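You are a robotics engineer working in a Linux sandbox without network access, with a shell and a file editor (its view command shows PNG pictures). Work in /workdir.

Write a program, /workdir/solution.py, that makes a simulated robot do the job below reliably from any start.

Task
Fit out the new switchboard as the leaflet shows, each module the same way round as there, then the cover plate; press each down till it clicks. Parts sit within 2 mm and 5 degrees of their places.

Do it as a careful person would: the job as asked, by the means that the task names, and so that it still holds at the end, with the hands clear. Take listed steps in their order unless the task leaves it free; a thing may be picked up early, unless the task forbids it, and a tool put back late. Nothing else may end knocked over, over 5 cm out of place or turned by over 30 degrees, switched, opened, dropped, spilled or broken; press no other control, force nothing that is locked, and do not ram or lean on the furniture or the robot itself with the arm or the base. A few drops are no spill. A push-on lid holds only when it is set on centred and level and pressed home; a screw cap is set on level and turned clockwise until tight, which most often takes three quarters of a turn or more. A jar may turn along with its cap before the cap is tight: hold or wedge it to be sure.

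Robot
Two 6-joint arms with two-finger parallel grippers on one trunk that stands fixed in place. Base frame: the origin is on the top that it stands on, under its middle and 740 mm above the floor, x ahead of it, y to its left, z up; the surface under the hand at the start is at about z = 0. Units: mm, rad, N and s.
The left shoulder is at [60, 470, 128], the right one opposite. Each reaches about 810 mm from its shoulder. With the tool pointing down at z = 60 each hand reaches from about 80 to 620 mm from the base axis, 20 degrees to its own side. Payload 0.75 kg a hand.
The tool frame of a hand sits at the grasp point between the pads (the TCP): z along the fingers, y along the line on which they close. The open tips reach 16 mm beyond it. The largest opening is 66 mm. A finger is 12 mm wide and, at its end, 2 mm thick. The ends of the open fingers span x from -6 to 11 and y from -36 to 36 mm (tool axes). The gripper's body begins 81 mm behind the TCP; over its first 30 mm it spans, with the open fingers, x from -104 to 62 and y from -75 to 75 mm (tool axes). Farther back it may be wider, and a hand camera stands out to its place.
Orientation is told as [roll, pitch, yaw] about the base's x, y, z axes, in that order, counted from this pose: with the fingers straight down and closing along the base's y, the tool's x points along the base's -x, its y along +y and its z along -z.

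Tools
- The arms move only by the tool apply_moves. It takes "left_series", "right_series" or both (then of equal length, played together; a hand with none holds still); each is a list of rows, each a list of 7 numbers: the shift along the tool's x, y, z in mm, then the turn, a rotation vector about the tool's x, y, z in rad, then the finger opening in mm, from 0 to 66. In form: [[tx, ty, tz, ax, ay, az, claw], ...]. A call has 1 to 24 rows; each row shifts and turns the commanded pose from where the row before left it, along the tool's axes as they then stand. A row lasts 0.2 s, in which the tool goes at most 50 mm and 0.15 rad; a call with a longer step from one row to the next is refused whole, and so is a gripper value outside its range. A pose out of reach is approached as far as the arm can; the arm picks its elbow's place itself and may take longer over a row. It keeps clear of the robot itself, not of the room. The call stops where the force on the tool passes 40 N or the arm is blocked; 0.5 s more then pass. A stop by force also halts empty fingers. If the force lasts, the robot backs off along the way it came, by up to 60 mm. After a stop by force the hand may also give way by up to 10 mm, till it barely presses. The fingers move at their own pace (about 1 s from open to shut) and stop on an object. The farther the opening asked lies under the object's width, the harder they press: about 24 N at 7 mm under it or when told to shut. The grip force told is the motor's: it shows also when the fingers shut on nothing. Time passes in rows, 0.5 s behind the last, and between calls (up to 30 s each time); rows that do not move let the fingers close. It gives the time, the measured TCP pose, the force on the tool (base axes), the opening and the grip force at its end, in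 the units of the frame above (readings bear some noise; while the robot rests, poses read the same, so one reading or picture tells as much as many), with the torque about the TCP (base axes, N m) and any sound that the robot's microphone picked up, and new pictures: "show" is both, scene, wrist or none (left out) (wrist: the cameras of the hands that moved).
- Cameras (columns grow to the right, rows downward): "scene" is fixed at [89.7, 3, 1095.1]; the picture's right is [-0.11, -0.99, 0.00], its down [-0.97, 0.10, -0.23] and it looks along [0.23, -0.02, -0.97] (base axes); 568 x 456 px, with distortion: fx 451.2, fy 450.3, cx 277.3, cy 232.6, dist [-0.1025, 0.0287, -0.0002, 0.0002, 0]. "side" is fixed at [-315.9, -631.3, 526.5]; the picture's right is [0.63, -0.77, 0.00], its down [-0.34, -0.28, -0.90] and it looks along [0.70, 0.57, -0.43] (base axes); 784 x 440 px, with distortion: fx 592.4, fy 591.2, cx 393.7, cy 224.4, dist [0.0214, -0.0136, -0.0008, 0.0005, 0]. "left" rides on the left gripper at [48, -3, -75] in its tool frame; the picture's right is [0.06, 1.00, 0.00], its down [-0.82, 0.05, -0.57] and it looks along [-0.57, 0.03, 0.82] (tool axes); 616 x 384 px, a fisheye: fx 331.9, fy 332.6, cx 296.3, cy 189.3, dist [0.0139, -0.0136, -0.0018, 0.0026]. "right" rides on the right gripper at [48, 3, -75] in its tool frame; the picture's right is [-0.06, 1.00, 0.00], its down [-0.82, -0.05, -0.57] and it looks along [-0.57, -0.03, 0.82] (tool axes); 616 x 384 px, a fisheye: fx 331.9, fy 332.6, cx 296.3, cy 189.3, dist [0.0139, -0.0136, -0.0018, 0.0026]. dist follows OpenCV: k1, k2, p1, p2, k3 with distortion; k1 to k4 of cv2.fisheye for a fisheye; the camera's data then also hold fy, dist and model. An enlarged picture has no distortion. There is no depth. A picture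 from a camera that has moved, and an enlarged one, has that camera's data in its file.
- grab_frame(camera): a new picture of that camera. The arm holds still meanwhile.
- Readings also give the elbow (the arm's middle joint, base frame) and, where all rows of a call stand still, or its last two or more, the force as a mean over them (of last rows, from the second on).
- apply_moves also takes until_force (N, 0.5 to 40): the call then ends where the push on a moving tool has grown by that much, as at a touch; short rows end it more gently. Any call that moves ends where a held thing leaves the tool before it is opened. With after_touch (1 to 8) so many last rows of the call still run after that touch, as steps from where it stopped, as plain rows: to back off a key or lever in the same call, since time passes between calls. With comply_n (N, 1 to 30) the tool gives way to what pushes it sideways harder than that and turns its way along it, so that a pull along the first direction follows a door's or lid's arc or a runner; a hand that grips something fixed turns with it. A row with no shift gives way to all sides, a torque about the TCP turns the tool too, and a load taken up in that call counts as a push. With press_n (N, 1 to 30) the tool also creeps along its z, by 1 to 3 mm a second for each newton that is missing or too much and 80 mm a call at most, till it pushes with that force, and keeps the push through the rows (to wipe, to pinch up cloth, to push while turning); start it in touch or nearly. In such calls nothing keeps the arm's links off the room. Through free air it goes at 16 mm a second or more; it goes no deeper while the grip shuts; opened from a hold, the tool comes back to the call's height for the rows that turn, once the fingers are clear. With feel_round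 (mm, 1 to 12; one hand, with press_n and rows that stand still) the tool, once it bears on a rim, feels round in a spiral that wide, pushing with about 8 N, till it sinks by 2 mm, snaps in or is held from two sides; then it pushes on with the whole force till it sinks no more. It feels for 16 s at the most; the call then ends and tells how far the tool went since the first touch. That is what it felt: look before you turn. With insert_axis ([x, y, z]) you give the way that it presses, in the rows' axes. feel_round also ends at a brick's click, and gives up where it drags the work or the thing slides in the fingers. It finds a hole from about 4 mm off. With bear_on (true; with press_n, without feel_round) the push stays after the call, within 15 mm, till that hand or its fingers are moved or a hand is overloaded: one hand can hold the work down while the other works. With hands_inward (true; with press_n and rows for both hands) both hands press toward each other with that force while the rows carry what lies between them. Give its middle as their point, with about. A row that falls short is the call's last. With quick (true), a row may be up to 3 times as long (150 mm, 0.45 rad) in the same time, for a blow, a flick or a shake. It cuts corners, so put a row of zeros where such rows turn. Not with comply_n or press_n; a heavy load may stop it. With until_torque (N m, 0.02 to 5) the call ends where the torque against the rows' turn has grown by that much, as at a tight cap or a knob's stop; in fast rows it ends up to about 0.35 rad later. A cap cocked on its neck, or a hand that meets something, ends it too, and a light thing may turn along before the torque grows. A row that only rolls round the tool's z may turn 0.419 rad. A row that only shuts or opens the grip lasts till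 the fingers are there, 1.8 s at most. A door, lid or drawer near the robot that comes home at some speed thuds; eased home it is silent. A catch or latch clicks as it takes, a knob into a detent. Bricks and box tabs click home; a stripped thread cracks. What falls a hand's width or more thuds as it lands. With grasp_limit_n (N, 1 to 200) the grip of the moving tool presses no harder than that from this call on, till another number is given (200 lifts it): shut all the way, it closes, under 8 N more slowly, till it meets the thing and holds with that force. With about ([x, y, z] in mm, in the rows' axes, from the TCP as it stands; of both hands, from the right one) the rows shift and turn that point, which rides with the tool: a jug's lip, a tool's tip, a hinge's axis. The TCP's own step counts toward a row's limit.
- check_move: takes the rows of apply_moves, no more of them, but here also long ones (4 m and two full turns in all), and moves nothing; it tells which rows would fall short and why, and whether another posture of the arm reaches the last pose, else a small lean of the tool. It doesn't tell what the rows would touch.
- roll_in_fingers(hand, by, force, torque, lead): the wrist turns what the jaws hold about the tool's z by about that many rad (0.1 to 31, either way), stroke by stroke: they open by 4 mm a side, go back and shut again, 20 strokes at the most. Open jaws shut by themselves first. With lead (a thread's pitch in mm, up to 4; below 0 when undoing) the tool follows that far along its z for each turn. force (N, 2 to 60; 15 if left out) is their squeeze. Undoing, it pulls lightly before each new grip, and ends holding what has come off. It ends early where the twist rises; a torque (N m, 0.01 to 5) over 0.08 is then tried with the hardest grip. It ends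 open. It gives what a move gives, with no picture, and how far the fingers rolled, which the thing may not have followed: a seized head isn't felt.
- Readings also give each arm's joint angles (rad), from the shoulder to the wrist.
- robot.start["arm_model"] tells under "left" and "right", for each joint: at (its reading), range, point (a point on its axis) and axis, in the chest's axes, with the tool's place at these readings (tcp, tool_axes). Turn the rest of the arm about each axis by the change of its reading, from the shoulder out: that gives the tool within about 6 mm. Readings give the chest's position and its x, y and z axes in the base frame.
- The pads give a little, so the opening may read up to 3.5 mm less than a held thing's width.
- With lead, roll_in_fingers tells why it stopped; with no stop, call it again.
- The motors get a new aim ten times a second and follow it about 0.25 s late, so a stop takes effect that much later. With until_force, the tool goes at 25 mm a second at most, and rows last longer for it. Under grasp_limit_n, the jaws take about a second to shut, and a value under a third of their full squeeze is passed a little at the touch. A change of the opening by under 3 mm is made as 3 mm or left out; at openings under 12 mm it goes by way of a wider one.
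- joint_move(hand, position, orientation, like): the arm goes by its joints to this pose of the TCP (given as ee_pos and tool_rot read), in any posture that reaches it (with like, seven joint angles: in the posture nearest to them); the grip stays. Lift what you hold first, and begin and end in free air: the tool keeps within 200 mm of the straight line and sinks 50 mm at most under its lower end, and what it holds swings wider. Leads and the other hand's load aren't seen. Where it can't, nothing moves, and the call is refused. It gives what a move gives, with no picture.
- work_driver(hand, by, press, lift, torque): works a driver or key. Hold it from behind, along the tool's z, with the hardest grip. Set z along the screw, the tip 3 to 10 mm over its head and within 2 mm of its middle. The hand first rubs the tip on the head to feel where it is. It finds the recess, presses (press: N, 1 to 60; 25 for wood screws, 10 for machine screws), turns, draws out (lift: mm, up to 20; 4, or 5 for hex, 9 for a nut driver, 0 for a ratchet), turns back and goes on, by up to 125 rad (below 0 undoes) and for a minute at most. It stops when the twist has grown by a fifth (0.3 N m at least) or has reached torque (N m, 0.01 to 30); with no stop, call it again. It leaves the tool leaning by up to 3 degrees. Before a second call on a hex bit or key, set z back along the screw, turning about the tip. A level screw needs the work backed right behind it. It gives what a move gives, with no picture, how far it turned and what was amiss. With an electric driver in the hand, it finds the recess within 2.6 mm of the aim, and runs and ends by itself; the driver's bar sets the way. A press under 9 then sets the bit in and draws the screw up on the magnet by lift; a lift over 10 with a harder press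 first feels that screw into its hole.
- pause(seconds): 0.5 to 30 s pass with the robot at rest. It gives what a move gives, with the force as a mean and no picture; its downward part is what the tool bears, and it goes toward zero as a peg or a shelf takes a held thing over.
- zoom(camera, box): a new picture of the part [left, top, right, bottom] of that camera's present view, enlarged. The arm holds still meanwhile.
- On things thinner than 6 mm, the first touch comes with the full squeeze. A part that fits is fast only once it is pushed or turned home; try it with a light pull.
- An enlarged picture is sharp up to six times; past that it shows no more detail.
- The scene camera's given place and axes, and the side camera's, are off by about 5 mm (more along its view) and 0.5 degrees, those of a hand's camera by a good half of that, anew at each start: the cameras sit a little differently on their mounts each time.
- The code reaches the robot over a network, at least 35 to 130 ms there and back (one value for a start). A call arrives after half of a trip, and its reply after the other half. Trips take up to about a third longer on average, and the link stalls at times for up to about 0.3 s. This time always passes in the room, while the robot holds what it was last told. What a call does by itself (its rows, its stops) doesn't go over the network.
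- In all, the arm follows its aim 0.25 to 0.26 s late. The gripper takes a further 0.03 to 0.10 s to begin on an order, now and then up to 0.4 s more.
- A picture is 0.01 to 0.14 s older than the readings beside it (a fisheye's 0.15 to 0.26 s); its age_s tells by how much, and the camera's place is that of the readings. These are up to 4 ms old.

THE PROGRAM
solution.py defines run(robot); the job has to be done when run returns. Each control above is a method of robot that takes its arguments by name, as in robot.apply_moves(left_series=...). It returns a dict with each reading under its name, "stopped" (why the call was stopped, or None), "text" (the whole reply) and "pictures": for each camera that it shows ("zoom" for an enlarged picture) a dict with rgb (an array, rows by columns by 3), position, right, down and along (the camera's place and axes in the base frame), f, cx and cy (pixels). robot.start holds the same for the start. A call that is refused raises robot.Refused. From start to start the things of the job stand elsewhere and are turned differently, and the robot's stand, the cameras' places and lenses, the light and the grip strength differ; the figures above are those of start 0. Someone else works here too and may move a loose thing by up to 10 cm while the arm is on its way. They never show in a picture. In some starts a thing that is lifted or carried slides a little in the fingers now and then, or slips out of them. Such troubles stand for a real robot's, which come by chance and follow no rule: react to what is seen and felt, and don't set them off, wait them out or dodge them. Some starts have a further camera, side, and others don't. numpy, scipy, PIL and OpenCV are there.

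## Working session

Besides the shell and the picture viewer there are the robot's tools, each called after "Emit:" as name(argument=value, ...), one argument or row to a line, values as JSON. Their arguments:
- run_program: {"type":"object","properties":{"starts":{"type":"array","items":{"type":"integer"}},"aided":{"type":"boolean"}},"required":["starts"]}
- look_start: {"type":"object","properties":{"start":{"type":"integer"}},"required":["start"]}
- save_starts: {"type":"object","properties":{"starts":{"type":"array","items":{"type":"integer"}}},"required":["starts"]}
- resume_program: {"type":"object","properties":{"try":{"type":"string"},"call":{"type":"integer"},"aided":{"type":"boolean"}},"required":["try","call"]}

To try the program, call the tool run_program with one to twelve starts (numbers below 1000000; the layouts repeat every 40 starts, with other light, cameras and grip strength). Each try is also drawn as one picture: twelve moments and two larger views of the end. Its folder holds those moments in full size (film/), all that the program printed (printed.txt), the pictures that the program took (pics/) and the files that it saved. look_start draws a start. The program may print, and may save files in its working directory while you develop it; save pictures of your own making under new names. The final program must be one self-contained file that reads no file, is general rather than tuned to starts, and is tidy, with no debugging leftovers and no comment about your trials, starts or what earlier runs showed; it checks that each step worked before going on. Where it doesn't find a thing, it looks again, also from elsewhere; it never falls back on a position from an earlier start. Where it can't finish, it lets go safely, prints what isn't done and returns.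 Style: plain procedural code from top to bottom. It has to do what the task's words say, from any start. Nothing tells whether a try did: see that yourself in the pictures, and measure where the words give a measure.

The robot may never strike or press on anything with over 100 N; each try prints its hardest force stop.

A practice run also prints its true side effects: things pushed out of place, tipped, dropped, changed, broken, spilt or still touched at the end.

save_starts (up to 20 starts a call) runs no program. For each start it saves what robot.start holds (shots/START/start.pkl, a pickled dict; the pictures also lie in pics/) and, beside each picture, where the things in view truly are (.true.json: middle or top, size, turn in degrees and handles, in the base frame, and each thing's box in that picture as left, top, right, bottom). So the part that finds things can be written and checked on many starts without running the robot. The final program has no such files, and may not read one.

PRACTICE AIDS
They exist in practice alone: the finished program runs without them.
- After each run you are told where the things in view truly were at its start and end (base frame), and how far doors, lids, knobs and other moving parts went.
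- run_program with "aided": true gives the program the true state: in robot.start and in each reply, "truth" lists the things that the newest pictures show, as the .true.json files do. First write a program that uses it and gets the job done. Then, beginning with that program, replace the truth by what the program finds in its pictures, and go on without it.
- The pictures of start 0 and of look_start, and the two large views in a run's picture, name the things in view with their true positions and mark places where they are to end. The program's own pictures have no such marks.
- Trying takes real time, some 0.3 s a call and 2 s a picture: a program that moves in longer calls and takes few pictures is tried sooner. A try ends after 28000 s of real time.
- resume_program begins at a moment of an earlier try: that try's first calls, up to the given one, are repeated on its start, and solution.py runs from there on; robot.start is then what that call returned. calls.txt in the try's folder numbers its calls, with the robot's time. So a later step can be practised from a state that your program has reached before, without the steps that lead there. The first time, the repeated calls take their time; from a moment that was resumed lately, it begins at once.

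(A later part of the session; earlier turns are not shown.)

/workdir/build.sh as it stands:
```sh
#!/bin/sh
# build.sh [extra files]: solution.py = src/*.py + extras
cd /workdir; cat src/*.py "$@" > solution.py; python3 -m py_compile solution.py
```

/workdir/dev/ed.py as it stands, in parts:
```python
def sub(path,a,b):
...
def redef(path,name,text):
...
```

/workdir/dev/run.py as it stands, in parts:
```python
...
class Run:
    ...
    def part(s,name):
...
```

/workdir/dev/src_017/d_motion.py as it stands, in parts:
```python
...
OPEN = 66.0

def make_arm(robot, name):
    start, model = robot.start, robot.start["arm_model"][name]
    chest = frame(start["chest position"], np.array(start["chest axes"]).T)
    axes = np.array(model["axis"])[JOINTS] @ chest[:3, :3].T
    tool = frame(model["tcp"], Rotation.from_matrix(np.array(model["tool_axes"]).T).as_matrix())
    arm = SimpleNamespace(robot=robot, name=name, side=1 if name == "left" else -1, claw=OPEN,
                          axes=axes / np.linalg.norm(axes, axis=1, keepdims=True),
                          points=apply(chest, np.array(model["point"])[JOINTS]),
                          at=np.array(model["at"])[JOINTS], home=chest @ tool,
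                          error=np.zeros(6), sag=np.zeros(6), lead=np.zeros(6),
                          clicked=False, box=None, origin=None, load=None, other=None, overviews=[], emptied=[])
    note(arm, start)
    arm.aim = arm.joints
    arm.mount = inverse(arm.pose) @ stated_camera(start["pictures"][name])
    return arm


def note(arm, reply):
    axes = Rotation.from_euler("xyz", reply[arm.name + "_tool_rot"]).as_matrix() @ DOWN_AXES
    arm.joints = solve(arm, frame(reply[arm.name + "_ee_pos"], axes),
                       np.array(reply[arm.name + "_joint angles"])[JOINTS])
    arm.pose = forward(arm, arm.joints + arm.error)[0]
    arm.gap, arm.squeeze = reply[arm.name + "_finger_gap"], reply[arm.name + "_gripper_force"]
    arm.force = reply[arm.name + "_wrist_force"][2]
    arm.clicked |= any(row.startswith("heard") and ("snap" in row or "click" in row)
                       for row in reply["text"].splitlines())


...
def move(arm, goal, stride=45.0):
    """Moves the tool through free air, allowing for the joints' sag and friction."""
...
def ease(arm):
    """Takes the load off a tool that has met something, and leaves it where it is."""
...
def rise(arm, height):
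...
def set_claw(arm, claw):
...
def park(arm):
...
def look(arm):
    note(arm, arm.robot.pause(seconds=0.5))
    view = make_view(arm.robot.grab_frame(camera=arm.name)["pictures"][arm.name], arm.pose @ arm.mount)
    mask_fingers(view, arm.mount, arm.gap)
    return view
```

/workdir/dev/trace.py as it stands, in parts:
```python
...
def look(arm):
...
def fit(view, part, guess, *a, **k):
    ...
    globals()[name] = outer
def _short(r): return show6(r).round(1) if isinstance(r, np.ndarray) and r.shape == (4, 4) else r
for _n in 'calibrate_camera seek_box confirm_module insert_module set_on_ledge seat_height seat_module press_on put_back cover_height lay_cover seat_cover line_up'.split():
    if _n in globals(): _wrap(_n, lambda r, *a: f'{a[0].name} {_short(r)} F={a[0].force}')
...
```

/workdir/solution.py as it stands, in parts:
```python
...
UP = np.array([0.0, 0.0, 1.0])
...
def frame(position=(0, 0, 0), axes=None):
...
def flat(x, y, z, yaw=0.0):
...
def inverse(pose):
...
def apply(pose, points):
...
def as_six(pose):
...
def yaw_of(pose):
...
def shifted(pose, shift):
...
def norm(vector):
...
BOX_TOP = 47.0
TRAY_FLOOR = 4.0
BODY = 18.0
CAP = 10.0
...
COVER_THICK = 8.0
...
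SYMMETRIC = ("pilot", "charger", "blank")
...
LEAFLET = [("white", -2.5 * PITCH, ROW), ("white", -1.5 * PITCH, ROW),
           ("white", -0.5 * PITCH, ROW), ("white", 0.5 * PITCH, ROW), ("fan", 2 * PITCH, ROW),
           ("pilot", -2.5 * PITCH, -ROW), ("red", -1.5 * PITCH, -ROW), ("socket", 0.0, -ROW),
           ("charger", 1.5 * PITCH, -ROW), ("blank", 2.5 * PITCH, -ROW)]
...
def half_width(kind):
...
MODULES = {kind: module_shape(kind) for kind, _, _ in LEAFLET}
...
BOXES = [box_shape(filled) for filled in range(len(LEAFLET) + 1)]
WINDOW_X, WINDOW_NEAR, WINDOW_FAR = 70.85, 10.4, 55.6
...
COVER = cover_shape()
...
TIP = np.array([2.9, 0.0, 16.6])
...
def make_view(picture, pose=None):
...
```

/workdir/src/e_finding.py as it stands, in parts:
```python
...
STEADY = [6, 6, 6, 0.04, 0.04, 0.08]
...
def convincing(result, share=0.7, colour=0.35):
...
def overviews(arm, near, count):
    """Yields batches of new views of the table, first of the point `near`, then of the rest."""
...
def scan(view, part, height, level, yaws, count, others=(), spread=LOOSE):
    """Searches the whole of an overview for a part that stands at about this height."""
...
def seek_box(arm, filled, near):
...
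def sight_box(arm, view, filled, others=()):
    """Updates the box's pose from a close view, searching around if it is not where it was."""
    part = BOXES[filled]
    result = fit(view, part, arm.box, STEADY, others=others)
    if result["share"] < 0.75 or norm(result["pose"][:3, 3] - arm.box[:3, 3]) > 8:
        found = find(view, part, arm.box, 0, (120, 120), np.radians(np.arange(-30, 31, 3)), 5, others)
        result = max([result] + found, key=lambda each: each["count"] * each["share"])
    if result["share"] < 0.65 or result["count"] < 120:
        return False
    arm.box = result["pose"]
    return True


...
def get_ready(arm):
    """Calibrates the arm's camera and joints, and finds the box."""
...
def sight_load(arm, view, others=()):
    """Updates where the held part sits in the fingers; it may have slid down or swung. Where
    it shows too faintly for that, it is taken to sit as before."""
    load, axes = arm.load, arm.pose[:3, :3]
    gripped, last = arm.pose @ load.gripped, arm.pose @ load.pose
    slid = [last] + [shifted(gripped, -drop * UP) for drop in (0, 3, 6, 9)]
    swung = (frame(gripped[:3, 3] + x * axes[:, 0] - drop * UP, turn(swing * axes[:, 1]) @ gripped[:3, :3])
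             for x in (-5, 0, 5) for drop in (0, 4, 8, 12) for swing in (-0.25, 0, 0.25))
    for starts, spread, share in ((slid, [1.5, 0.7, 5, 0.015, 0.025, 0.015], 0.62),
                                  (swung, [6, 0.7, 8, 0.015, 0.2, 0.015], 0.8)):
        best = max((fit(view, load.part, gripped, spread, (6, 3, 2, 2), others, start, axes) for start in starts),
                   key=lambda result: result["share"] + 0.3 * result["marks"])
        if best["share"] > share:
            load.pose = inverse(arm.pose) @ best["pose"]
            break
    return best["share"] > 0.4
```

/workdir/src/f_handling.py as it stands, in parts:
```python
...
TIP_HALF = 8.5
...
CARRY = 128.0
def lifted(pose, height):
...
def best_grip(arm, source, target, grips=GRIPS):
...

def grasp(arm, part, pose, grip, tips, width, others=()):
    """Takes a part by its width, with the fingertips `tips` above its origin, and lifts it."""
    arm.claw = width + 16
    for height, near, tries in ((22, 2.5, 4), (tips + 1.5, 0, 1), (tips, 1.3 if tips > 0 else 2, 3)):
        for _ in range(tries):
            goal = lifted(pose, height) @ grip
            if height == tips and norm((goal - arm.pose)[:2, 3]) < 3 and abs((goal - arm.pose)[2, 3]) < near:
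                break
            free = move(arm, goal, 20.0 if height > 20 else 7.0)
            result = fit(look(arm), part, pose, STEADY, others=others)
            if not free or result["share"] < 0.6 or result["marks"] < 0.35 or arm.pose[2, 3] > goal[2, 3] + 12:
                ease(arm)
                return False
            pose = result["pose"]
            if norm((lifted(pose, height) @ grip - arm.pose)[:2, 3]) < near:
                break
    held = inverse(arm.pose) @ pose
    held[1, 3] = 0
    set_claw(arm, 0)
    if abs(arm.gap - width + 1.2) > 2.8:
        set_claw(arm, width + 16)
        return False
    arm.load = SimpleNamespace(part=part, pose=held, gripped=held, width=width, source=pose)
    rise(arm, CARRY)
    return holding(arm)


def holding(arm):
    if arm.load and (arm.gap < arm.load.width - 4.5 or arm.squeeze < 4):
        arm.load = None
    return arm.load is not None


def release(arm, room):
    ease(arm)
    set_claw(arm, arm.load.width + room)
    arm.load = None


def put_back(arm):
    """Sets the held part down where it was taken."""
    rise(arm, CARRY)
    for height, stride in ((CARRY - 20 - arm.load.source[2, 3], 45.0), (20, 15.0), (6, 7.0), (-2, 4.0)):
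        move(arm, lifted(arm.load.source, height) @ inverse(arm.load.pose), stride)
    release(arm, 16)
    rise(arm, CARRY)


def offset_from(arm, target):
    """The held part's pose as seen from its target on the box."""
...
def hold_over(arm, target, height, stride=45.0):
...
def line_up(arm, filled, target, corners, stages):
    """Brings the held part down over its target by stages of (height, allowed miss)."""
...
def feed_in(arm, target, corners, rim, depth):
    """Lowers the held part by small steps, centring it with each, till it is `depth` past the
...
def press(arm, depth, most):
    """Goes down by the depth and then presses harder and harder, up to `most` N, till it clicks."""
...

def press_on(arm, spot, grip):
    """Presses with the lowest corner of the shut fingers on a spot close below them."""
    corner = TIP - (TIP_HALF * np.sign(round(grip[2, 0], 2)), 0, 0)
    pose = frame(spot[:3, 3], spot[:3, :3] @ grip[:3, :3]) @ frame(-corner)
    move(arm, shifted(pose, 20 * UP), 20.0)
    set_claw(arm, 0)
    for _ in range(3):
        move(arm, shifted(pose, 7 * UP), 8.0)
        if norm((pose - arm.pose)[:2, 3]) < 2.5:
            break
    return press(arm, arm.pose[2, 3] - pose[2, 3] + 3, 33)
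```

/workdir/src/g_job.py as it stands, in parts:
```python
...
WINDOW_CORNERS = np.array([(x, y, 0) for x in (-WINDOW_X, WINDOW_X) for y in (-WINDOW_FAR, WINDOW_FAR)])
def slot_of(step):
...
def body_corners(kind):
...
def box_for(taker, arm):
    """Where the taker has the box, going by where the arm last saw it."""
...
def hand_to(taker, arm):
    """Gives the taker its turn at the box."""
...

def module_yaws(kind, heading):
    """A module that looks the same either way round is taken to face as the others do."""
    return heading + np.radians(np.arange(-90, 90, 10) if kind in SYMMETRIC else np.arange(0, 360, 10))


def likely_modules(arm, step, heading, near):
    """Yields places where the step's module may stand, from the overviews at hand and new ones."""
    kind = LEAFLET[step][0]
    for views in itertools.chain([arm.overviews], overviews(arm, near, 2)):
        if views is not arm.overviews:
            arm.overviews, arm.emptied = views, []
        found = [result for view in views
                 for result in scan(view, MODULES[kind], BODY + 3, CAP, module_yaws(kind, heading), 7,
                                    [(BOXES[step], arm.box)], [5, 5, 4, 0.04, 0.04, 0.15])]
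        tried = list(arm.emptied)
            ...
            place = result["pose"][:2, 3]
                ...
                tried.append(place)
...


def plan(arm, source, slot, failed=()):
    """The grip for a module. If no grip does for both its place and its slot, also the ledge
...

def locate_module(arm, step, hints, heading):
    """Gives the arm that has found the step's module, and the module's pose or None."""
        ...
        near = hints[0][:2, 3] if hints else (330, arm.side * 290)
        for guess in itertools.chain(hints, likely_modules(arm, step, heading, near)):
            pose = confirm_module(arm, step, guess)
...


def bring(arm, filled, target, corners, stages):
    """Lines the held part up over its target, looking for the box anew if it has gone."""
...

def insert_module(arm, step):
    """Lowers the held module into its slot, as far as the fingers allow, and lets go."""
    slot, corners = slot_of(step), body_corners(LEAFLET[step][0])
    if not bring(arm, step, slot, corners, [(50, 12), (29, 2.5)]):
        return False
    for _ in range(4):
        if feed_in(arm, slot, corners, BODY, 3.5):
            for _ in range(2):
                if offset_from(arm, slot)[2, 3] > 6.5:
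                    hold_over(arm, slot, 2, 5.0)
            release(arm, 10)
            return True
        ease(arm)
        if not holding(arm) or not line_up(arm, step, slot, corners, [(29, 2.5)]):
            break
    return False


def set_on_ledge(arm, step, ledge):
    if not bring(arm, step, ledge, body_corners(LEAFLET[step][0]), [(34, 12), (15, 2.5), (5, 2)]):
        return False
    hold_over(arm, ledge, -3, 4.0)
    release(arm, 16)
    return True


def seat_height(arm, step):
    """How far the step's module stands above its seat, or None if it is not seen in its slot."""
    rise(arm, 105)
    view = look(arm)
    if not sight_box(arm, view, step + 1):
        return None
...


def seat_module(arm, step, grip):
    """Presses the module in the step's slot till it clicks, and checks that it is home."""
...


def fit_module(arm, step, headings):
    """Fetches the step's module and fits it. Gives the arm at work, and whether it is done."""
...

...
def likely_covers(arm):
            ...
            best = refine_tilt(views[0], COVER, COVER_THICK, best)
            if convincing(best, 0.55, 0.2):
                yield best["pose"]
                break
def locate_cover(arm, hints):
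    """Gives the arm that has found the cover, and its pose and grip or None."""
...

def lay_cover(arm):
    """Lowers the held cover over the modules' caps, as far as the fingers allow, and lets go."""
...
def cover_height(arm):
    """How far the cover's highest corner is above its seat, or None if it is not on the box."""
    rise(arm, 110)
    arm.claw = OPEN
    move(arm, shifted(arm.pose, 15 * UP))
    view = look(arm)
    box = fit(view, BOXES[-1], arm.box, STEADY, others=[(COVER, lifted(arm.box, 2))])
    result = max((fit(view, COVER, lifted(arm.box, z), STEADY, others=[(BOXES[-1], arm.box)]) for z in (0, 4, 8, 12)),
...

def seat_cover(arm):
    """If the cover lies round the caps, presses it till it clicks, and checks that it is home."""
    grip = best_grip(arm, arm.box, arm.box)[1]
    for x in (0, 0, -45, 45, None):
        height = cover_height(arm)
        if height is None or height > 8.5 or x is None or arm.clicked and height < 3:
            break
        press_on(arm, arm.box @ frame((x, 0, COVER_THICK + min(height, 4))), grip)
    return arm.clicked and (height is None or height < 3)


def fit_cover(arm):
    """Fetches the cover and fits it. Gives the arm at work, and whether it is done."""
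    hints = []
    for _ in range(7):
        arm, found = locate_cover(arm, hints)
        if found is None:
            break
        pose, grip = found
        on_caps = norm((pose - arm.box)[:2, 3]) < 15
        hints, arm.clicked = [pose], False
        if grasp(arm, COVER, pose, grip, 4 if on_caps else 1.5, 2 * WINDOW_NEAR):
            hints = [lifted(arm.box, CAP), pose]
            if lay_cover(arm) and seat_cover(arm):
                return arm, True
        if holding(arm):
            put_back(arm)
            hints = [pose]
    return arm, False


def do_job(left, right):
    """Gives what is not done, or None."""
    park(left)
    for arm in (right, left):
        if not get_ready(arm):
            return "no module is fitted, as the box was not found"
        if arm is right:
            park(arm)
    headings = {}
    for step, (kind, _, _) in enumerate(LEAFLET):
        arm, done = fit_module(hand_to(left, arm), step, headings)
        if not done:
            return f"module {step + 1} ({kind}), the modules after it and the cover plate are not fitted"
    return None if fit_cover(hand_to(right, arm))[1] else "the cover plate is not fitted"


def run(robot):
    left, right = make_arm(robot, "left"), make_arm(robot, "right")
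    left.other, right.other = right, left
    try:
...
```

```bash
cd /workdir && rm -rf dev/src_019 && cp -r src dev/src_019 && cat dev/ed.py && cat > /tmp/e.py <<'E'
exec(open('/workdir/dev/ed.py').read())
D='/workdir/src/d_motion.py'; E_='/workdir/src/e_finding.py'; F='/workdir/src/f_handling.py'; G='/workdir/src/g_job.py'
sub(D,'def make_arm(robot, name):','def make_arm(robot, name, job):')
sub(D,'arm = SimpleNamespace(robot=robot, name=name,','arm = SimpleNamespace(robot=robot, job=job, name=name,')
sub(D,'''    arm.clicked |= any(row.startswith("heard") and ("snap" in row or "click" in row)
                       for row in reply["text"].splitlines())
''','''    listen(arm, reply)


def listen(arm, reply):
    """Counts the parts that click home, less those that pop out again."""
    heard = " ".join(row for row in reply.get("text", "").splitlines() if row.startswith("heard"))
    clicks = heard.count("snap") + heard.count("click")
    arm.clicked |= clicks > 0
    arm.job.seated += clicks - heard.count("pop")
''')
sub(D,'''    view = make_view(arm.robot.grab_frame(camera=arm.name)["pictures"][arm.name], arm.pose @ arm.mount)
''','''    reply = arm.robot.grab_frame(camera=arm.name)
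    listen(arm, reply)
    view = make_view(reply["pictures"][arm.name], arm.pose @ arm.mount)
''')
sub(E_,'''    if result["share"] < 0.65 or result["count"] < 120:
''','''    if result["share"] < 0.65 or result["count"] < (55 if result["share"] > 0.85 else 120):
''')
sub(E_,'''             for x in (-5, 0, 5) for drop in (0, 4, 8, 12) for swing in (-0.25, 0, 0.25))
''','''             for x in (-5, 0, 5) for drop in (0, 4, 8, 12) for swing in np.linspace(-0.54, 0.54, 7))
''')
sub(E_,'for drop in (0, 3, 6, 9)]','for drop in (0, 3, 6, 9, 12)]')
sub(E_,'[6, 0.7, 8, 0.015, 0.2, 0.015]','[6, 0.7, 8, 0.015, 0.3, 0.015]')
redef(F,'grasp','''def grasp(arm, part, pose, grip, tips, width, others=()):
    """Takes a part by its width, with the fingertips `tips` above its origin."""
    arm.claw = width + 16
    for height, near, tries in ((22, 2.5, 4), (tips + 1.5, 0, 1), (tips, 1.3 if tips > -3 else 2, 3)):
        for _ in range(tries):
            goal = lifted(pose, height) @ grip
            miss = (goal - arm.pose)[:3, 3]
            if height == tips and (arm.force > 11 or norm(miss[:2]) < 3 and abs(miss[2]) < near):
                break
            free = move(arm, goal, 20.0 if height > 20 else 7.0)
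            result = fit(look(arm), part, pose, STEADY, others=others)
            if not free or result["share"] < 0.6 or result["marks"] < 0.35 or arm.pose[2, 3] > goal[2, 3] + 12:
                ease(arm)
                return False
            pose = result["pose"]
            if norm((lifted(pose, height) @ grip - arm.pose)[:2, 3]) < near:
                break
    if arm.force > 11:
        ease(arm)
    held = inverse(arm.pose) @ pose
    held[1, 3] = 0
    set_claw(arm, 0)
    if abs(arm.gap - width + 1.2) > 2.8:
        set_claw(arm, width + 16)
        return False
    arm.load = SimpleNamespace(part=part, pose=held, gripped=held, width=width, source=pose)
    return True
''')
redef(F,'holding','''def holding(arm):
    """Whether the part is still held. A grip that reads slack has a moment to take hold again."""
    if arm.load and arm.squeeze < 8:
        note(arm, arm.robot.pause(seconds=1.5))
    if arm.load and arm.gap < arm.load.width - 4.5:
        arm.load = None
    return arm.load is not None


def lift(arm, height=CARRY):
    rise(arm, height)
    return holding(arm)


def tip_level(arm):
    """How high the fingers' lowest corner is above the held part's origin."""
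    return apply(inverse(arm.load.pose), [TIP + (x, 0, 0) for x in (-TIP_HALF, TIP_HALF)])[:, 2].min()
''')
redef(F,'release','''def release(arm, room):
    set_claw(arm, arm.load.width + room)
    arm.load = None
''')
sub(F,'''    release(arm, 16)
    rise(arm, CARRY)''','''    ease(arm)
    release(arm, 16)
    rise(arm, CARRY)''')
redef(F,'press_on','''def press_on(arm, base, top, grip):
    """Presses on a part close below, `top` high above its base, with the lowest corner of the
    shut fingers. A leaning tool presses in line with that base, so as not to wedge the part."""
    corner = TIP - (TIP_HALF * np.sign(round(grip[2, 0], 2)), 0, top / grip[2, 2])
    pose = frame(base[:3, 3], base[:3, :3] @ grip[:3, :3]) @ frame(-corner)
    move(arm, shifted(pose, 20 * UP), 20.0)
    set_claw(arm, 0)
    for _ in range(3):
        move(arm, shifted(pose, 7 * UP), 8.0)
        if norm((pose - arm.pose)[:2, 3]) < 2.5:
            break
    return press(arm, arm.pose[2, 3] - pose[2, 3] + 3, 33)


def look_down(arm):
    """A view of what the fingers have just touched, with them out of the way."""
    rise(arm, 105)
    arm.claw = OPEN
    move(arm, shifted(arm.pose, 15 * UP))
    return look(arm)
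''')

redef(G,'module_yaws','''def module_yaws(kind, heading):
    """A module that looks the same either way round is taken to face as the others do."""
    return heading + np.radians(np.arange(-90, 90, 10) if kind in SYMMETRIC else np.arange(0, 360, 10))


def maybe_drawn(arm, result):
    """Whether a find may be one of the drawings on the leaflet, which stands beyond the tray."""
    taken = arm.job.taken.values()
    beyond = max(pose[0, 3] for pose in taken) + 50 if len(taken) >= 4 else 470
    return result["pose"][0, 3] > beyond and abs(result["pose"][1, 3]) < 300 and result["share"] < 0.88
''')
redef(G,'likely_modules','''def likely_modules(arm, step, near):
    """Yields places where the step's module may stand, from the overviews at hand and new ones."""
    kind = LEAFLET[step][0]
    heading = np.angle(sum(np.exp(1j * yaw_of(pose)) for pose in arm.job.taken.values()))
    for views in itertools.chain([arm.overviews], overviews(arm, near, 2)):
        if views is not arm.overviews:
            arm.overviews, arm.emptied = views, []
        found = [result for view in views
                 for result in scan(view, MODULES[kind], BODY + 3, CAP, module_yaws(kind, heading), 7,
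                                    [(BOXES[step], arm.box)], [5, 5, 4, 0.04, 0.04, 0.15])
                 if convincing(result, 0.65, 1 - result["share"]) and not maybe_drawn(arm, result)]
        tried = list(arm.emptied)
        for result in sorted(found, key=lambda result: -result["share"] - result["colour"] - result["marks"]):
            place = result["pose"][:2, 3]
            if all(norm(place - other) > 20 for other in tried) and len(tried) < len(arm.emptied) + 3:
                tried.append(place)
                yield flat(*place, result["pose"][2, 3], yaw_of(result["pose"]))
''')
sub(G,'def locate_module(arm, step, hints, heading):','def locate_module(arm, step, hints):')
sub(G,'likely_modules(arm, step, heading, near)):','likely_modules(arm, step, near)):')
sub(G,'''        rise(arm, CARRY)
        if not holding(arm) or not seek_box(''','''        if not lift(arm) or not seek_box(''')
redef(G,'insert_module','''def insert_module(arm, step):
    """Lowers the held module into its slot, as far as the fingers allow, and lets go."""
    slot, corners = slot_of(step), body_corners(LEAFLET[step][0])
    if not bring(arm, step, slot, corners, [(50, 12), (29, 2.5)]):
        return False
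    for _ in range(4):
        if feed_in(arm, slot, corners, BODY, 3.5):
            lowest = max(-tip_level(arm), 3)
            for _ in range(2):
                if offset_from(arm, slot)[2, 3] > lowest + 2.5:
                    hold_over(arm, slot, lowest - 2, 5.0)
            ease(arm)
            release(arm, 10)
            return True
        ease(arm)
        if not holding(arm) or not line_up(arm, step, slot, corners, [(29, 2.5)]):
            break
    return False
''')
sub(G,'''    hold_over(arm, ledge, -3, 4.0)
''','''    hold_over(arm, ledge, -3, 4.0)
    ease(arm)
''')
sub(G,'''    rise(arm, 105)
    view = look(arm)
''','''    view = look_down(arm)
''')
redef(G,'seat_module','''def press_module(arm, step, grip, x=0.0, height=2.0):
    top = MODULES[LEAFLET[step][0]]["blocks"][:, 1, 2].max()
    press_on(arm, arm.box @ slot_of(step) @ frame((x, 0, height)), top, grip)


def seat_module(arm, step, grip):
    """Presses the module in the step's slot, on one spot after another, till it clicks. Gives
    how far it is left above its seat, or None if it is not seen there."""
    height = 2.0
    for x in (0, 0, 3.5, -3.5):
        if not arm.clicked and height is not None:
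            press_module(arm, step, grip, x, height)
        height = 0.0 if arm.clicked else seat_height(arm, step)
    return height


def press_loose(arm, count):
    """If fewer than `count` parts are home, as one has popped out, presses the modules again."""
    for step in range(len(LEAFLET)):
        if arm.job.seated >= count:
            break
        slots = [(each, box_for(each, arm) @ slot_of(step)) for each in (arm, arm.other)]
        options = [(*best_grip(each, slot, slot), each, slot) for each, slot in slots]
        _, grip, taker, slot = min(options, key=lambda option: option[0] + 10 * (option[2] is not arm))
        arm = hand_to(taker, arm)
        rise(arm, CARRY)
        move(arm, lifted(slot, 55) @ grip)
        sight_box(arm, look_down(arm), len(LEAFLET))
        arm.clicked = False
        press_module(arm, step, grip)
    return arm
''')
redef(G,'fit_module','''def fit_module(arm, step):
    """Fetches the step's module and fits it. Gives the arm at work, and whether it is done."""
    kind, slot, hints, failed = LEAFLET[step][0], slot_of(step), [], []
    for _ in range(10):
        arm, pose = locate_module(arm, step, hints)
        if pose is None:
            break
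        arm.job.taken.setdefault(step, pose)
        choice = plan(arm, pose, slot, failed)
        width = 2 * half_width(kind) if choice.way.startswith("crosswise") else 44
        tips = max(-7, BOX_TOP + 1 - pose[2, 3]) if pose[2, 3] > BOX_TOP - 5 else -7
        hints, arm.clicked = [flat(*pose[:3, 3], yaw_of(pose))], False
        if grasp(arm, MODULES[kind], pose, choice.grip, tips, width, [(BOXES[step], arm.box)]) and lift(arm):
            arm.emptied.append(pose[:2, 3])
            if choice.ledge is None and insert_module(arm, step):
                height = seat_module(arm, step, choice.grip)
                if height is not None and height < 0.7:
                    return arm, True
                hints = [arm.box @ lifted(slot, height or 12)]
            elif choice.ledge is not None and set_on_ledge(arm, step, choice.ledge):
                arm = hand_to(choice.taker, arm)
                hints, failed = [arm.box @ choice.ledge], []
                continue
        if holding(arm):
            put_back(arm)
        failed.append(choice.way)
    return arm, False
''')
sub(G,'''            if convincing(best, 0.55, 0.2):
''','''            if convincing(best, 0.55, 0.2) and not maybe_drawn(arm, best):
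''')
redef(G,'lay_cover','''def carry_cover(arm):
    """Lifts the cover and, unless it has swung in the fingers, turns it in the open."""
    if not lift(arm, CARRY + 15) or not sight_load(arm, look(arm)):
        return False
    if norm(as_six(inverse(arm.load.gripped) @ arm.load.pose)[3:]) > 0.3:
        return False
    goal = arm.box @ inverse(arm.load.pose)
    if norm((goal - arm.pose)[:2, 3]) > 60 or norm(as_six(inverse(goal) @ arm.pose)[3:]) > 0.5:
        for axes in (arm.pose, goal):
            move(arm, frame((270, arm.side * 210, CARRY + 15), axes[:3, :3]))
    return holding(arm) and bring(arm, len(LEAFLET), np.eye(4), WINDOW_CORNERS, [(80, 25), (40, 4)])


def lay_cover(arm):
    """Lowers the held cover over the modules' caps, as far as the fingers allow, and lets go."""
    if not bring(arm, len(LEAFLET), np.eye(4), WINDOW_CORNERS, [(19, 1)]):
        return False
    if tip_level(arm) > 1:
        feed_in(arm, np.eye(4), WINDOW_CORNERS, CAP, min(tip_level(arm) - 0.7, 3))
        ease(arm)
    if not holding(arm):
        return False
    release(arm, 4)
    return True
''')
sub(G,'''    rise(arm, 110)
    arm.claw = OPEN
    move(arm, shifted(arm.pose, 15 * UP))
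    view = look(arm)
''','''    view = look_down(arm)
''')
redef(G,'seat_cover','''def seat_cover(arm):
    """If the cover lies round the caps, presses it, on one spot after another, till it clicks."""
    grip = best_grip(arm, arm.box, arm.box)[1]
    for x in (0, 0, -45, 45):
        height = None if arm.clicked else cover_height(arm)
        if height is None or height > 8.5:
            break
        press_on(arm, arm.box @ frame((x, 0, min(height, 4))), COVER_THICK, grip)
    return arm.clicked
''')
redef(G,'fit_cover','''def fit_cover(arm):
    """Fetches the cover and fits it. Gives the arm at work, and whether it is done."""
    hints = []
    for _ in range(8):
        arm, found = locate_cover(arm, hints)
        if found is None:
            break
        pose, grip = found
        on_caps = norm((pose - arm.box)[:2, 3]) < 15
        tips = 4 if on_caps else np.clip(TRAY_FLOOR + 2 - pose[2, 3], -6, 1.5)
        hints, arm.clicked = [pose], False
        if grasp(arm, COVER, pose, grip, tips, 2 * WINDOW_NEAR) and (on_caps or carry_cover(arm)):
            hints = [lifted(arm.box, CAP), pose]
            if lay_cover(arm) and seat_cover(arm):
                return arm, True
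        if holding(arm):
            put_back(arm)
            hints = [pose]
    return arm, False
''')
redef(G,'do_job','''def do_job(left, right):
    """Gives what is not done, or None."""
    park(left)
    for arm in (right, left):
        if not get_ready(arm):
            return "no module is fitted, as the box was not found"
        if arm is right:
            park(arm)
    for step, (kind, _, _) in enumerate(LEAFLET):
        arm, done = fit_module(hand_to(left, arm), step)
        if not done:
            return f"module {step + 1} ({kind}), the modules after it and the cover plate are not fitted"
    arm, done = fit_cover(hand_to(right, press_loose(arm, len(LEAFLET))))
    if not done:
        return "the cover plate is not fitted"
    press_loose(arm, len(LEAFLET) + 1)
    return None if arm.job.seated > len(LEAFLET) else "a part was not heard to click home"
''')
sub(G,'''    left, right = make_arm(robot, "left"), make_arm(robot, "right")
''','''    job = SimpleNamespace(seated=0, taken={})
    left, right = make_arm(robot, "left", job), make_arm(robot, "right", job)
''')
E
python3 /tmp/e.py && sed -i "s/lay_cover seat_cover line_up'/lay_cover carry_cover press_loose seat_cover line_up'/" dev/trace.py && sed -i "s/def _short(r): return /def _short(r): return r.name if isinstance(r, SimpleNamespace) else /" dev/trace.py && ./build.sh dev/hooks.py dev/trace.py && python3 -m pyflakes solution.py 2>&1 | head; python3 -c "
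import pickle;s=pickle.load(open('shots/0/start.pkl','rb'));print(repr(s['text'])[:300])"
```

```text
def sub(path,a,b):
    path='/workdir/'+path
    s=open(path).read(); assert s.count(a)==1,(path,a,s.count(a)); open(path,'w').write(s.replace(a,b))
def redef(path,name,text):
    "replace a top-level function (or append if absent)"
    import re
    path='/workdir/'+path; s=open(path).read()
    m=re.search(r'^def '+name+r'\(.*?(?=^\S|\Z)',s,re.S|re.M)
    assert m,name
    open(path,'w').write(s[:m.start()]+(text.strip('\n')+'\n\n\n' if text.strip() else '')+s[m.end():])
'time: 0.0\nleft_ee_pos: [338.0, 379.6, 300.3]\nleft_tool_rot: [0.005, 0.01, 0.0]\nleft_wrist_force: [0.5, 0.1, -0.9]\nleft_torque: [0.06, 0.02, -0.03]\nleft_finger_gap: 66.0\nleft_gripper_force: 0.0\nleft_joint angles: [0.316, -0.188, 0.0, 1.538, 0.0, 1.806, 0.314]\nleft_elbow: [62.0, 468.8, 434.1]Traceback (most recent call last):
  File "/tmp/e.py", line 3, in <module>
    sub(D,'def make_arm(robot, name):','def make_arm(robot, name, job):')
    ~~~^^^^^^^^^^^^^^^^^^^^^^^^^^^^^^^^^^^^^^^^^^^^^^^^^^^^^^^^^^^^^^^^^^
  File "<string>", line 3, in sub
FileNotFoundError: [Errno 2] No such file or directory: '/workdir//workdir/src/d_motion.py'
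```

```bash
cd /workdir && sed -i "s#'/workdir/src/#'src/#g" /tmp/e.py && python3 /tmp/e.py && sed -i "s/lay_cover seat_cover line_up'/lay_cover carry_cover press_loose seat_cover line_up'/" dev/trace.py && sed -i "s/def _short(r): return /def _short(r): return r.name if isinstance(r, SimpleNamespace) else /" dev/trace.py && ./build.sh dev/hooks.py dev/trace.py && (python3 -m pyflakes solution.py 2>&1 | head); python3 -c "import solution"
```

```text
python3.13: No module named pyflakes
```

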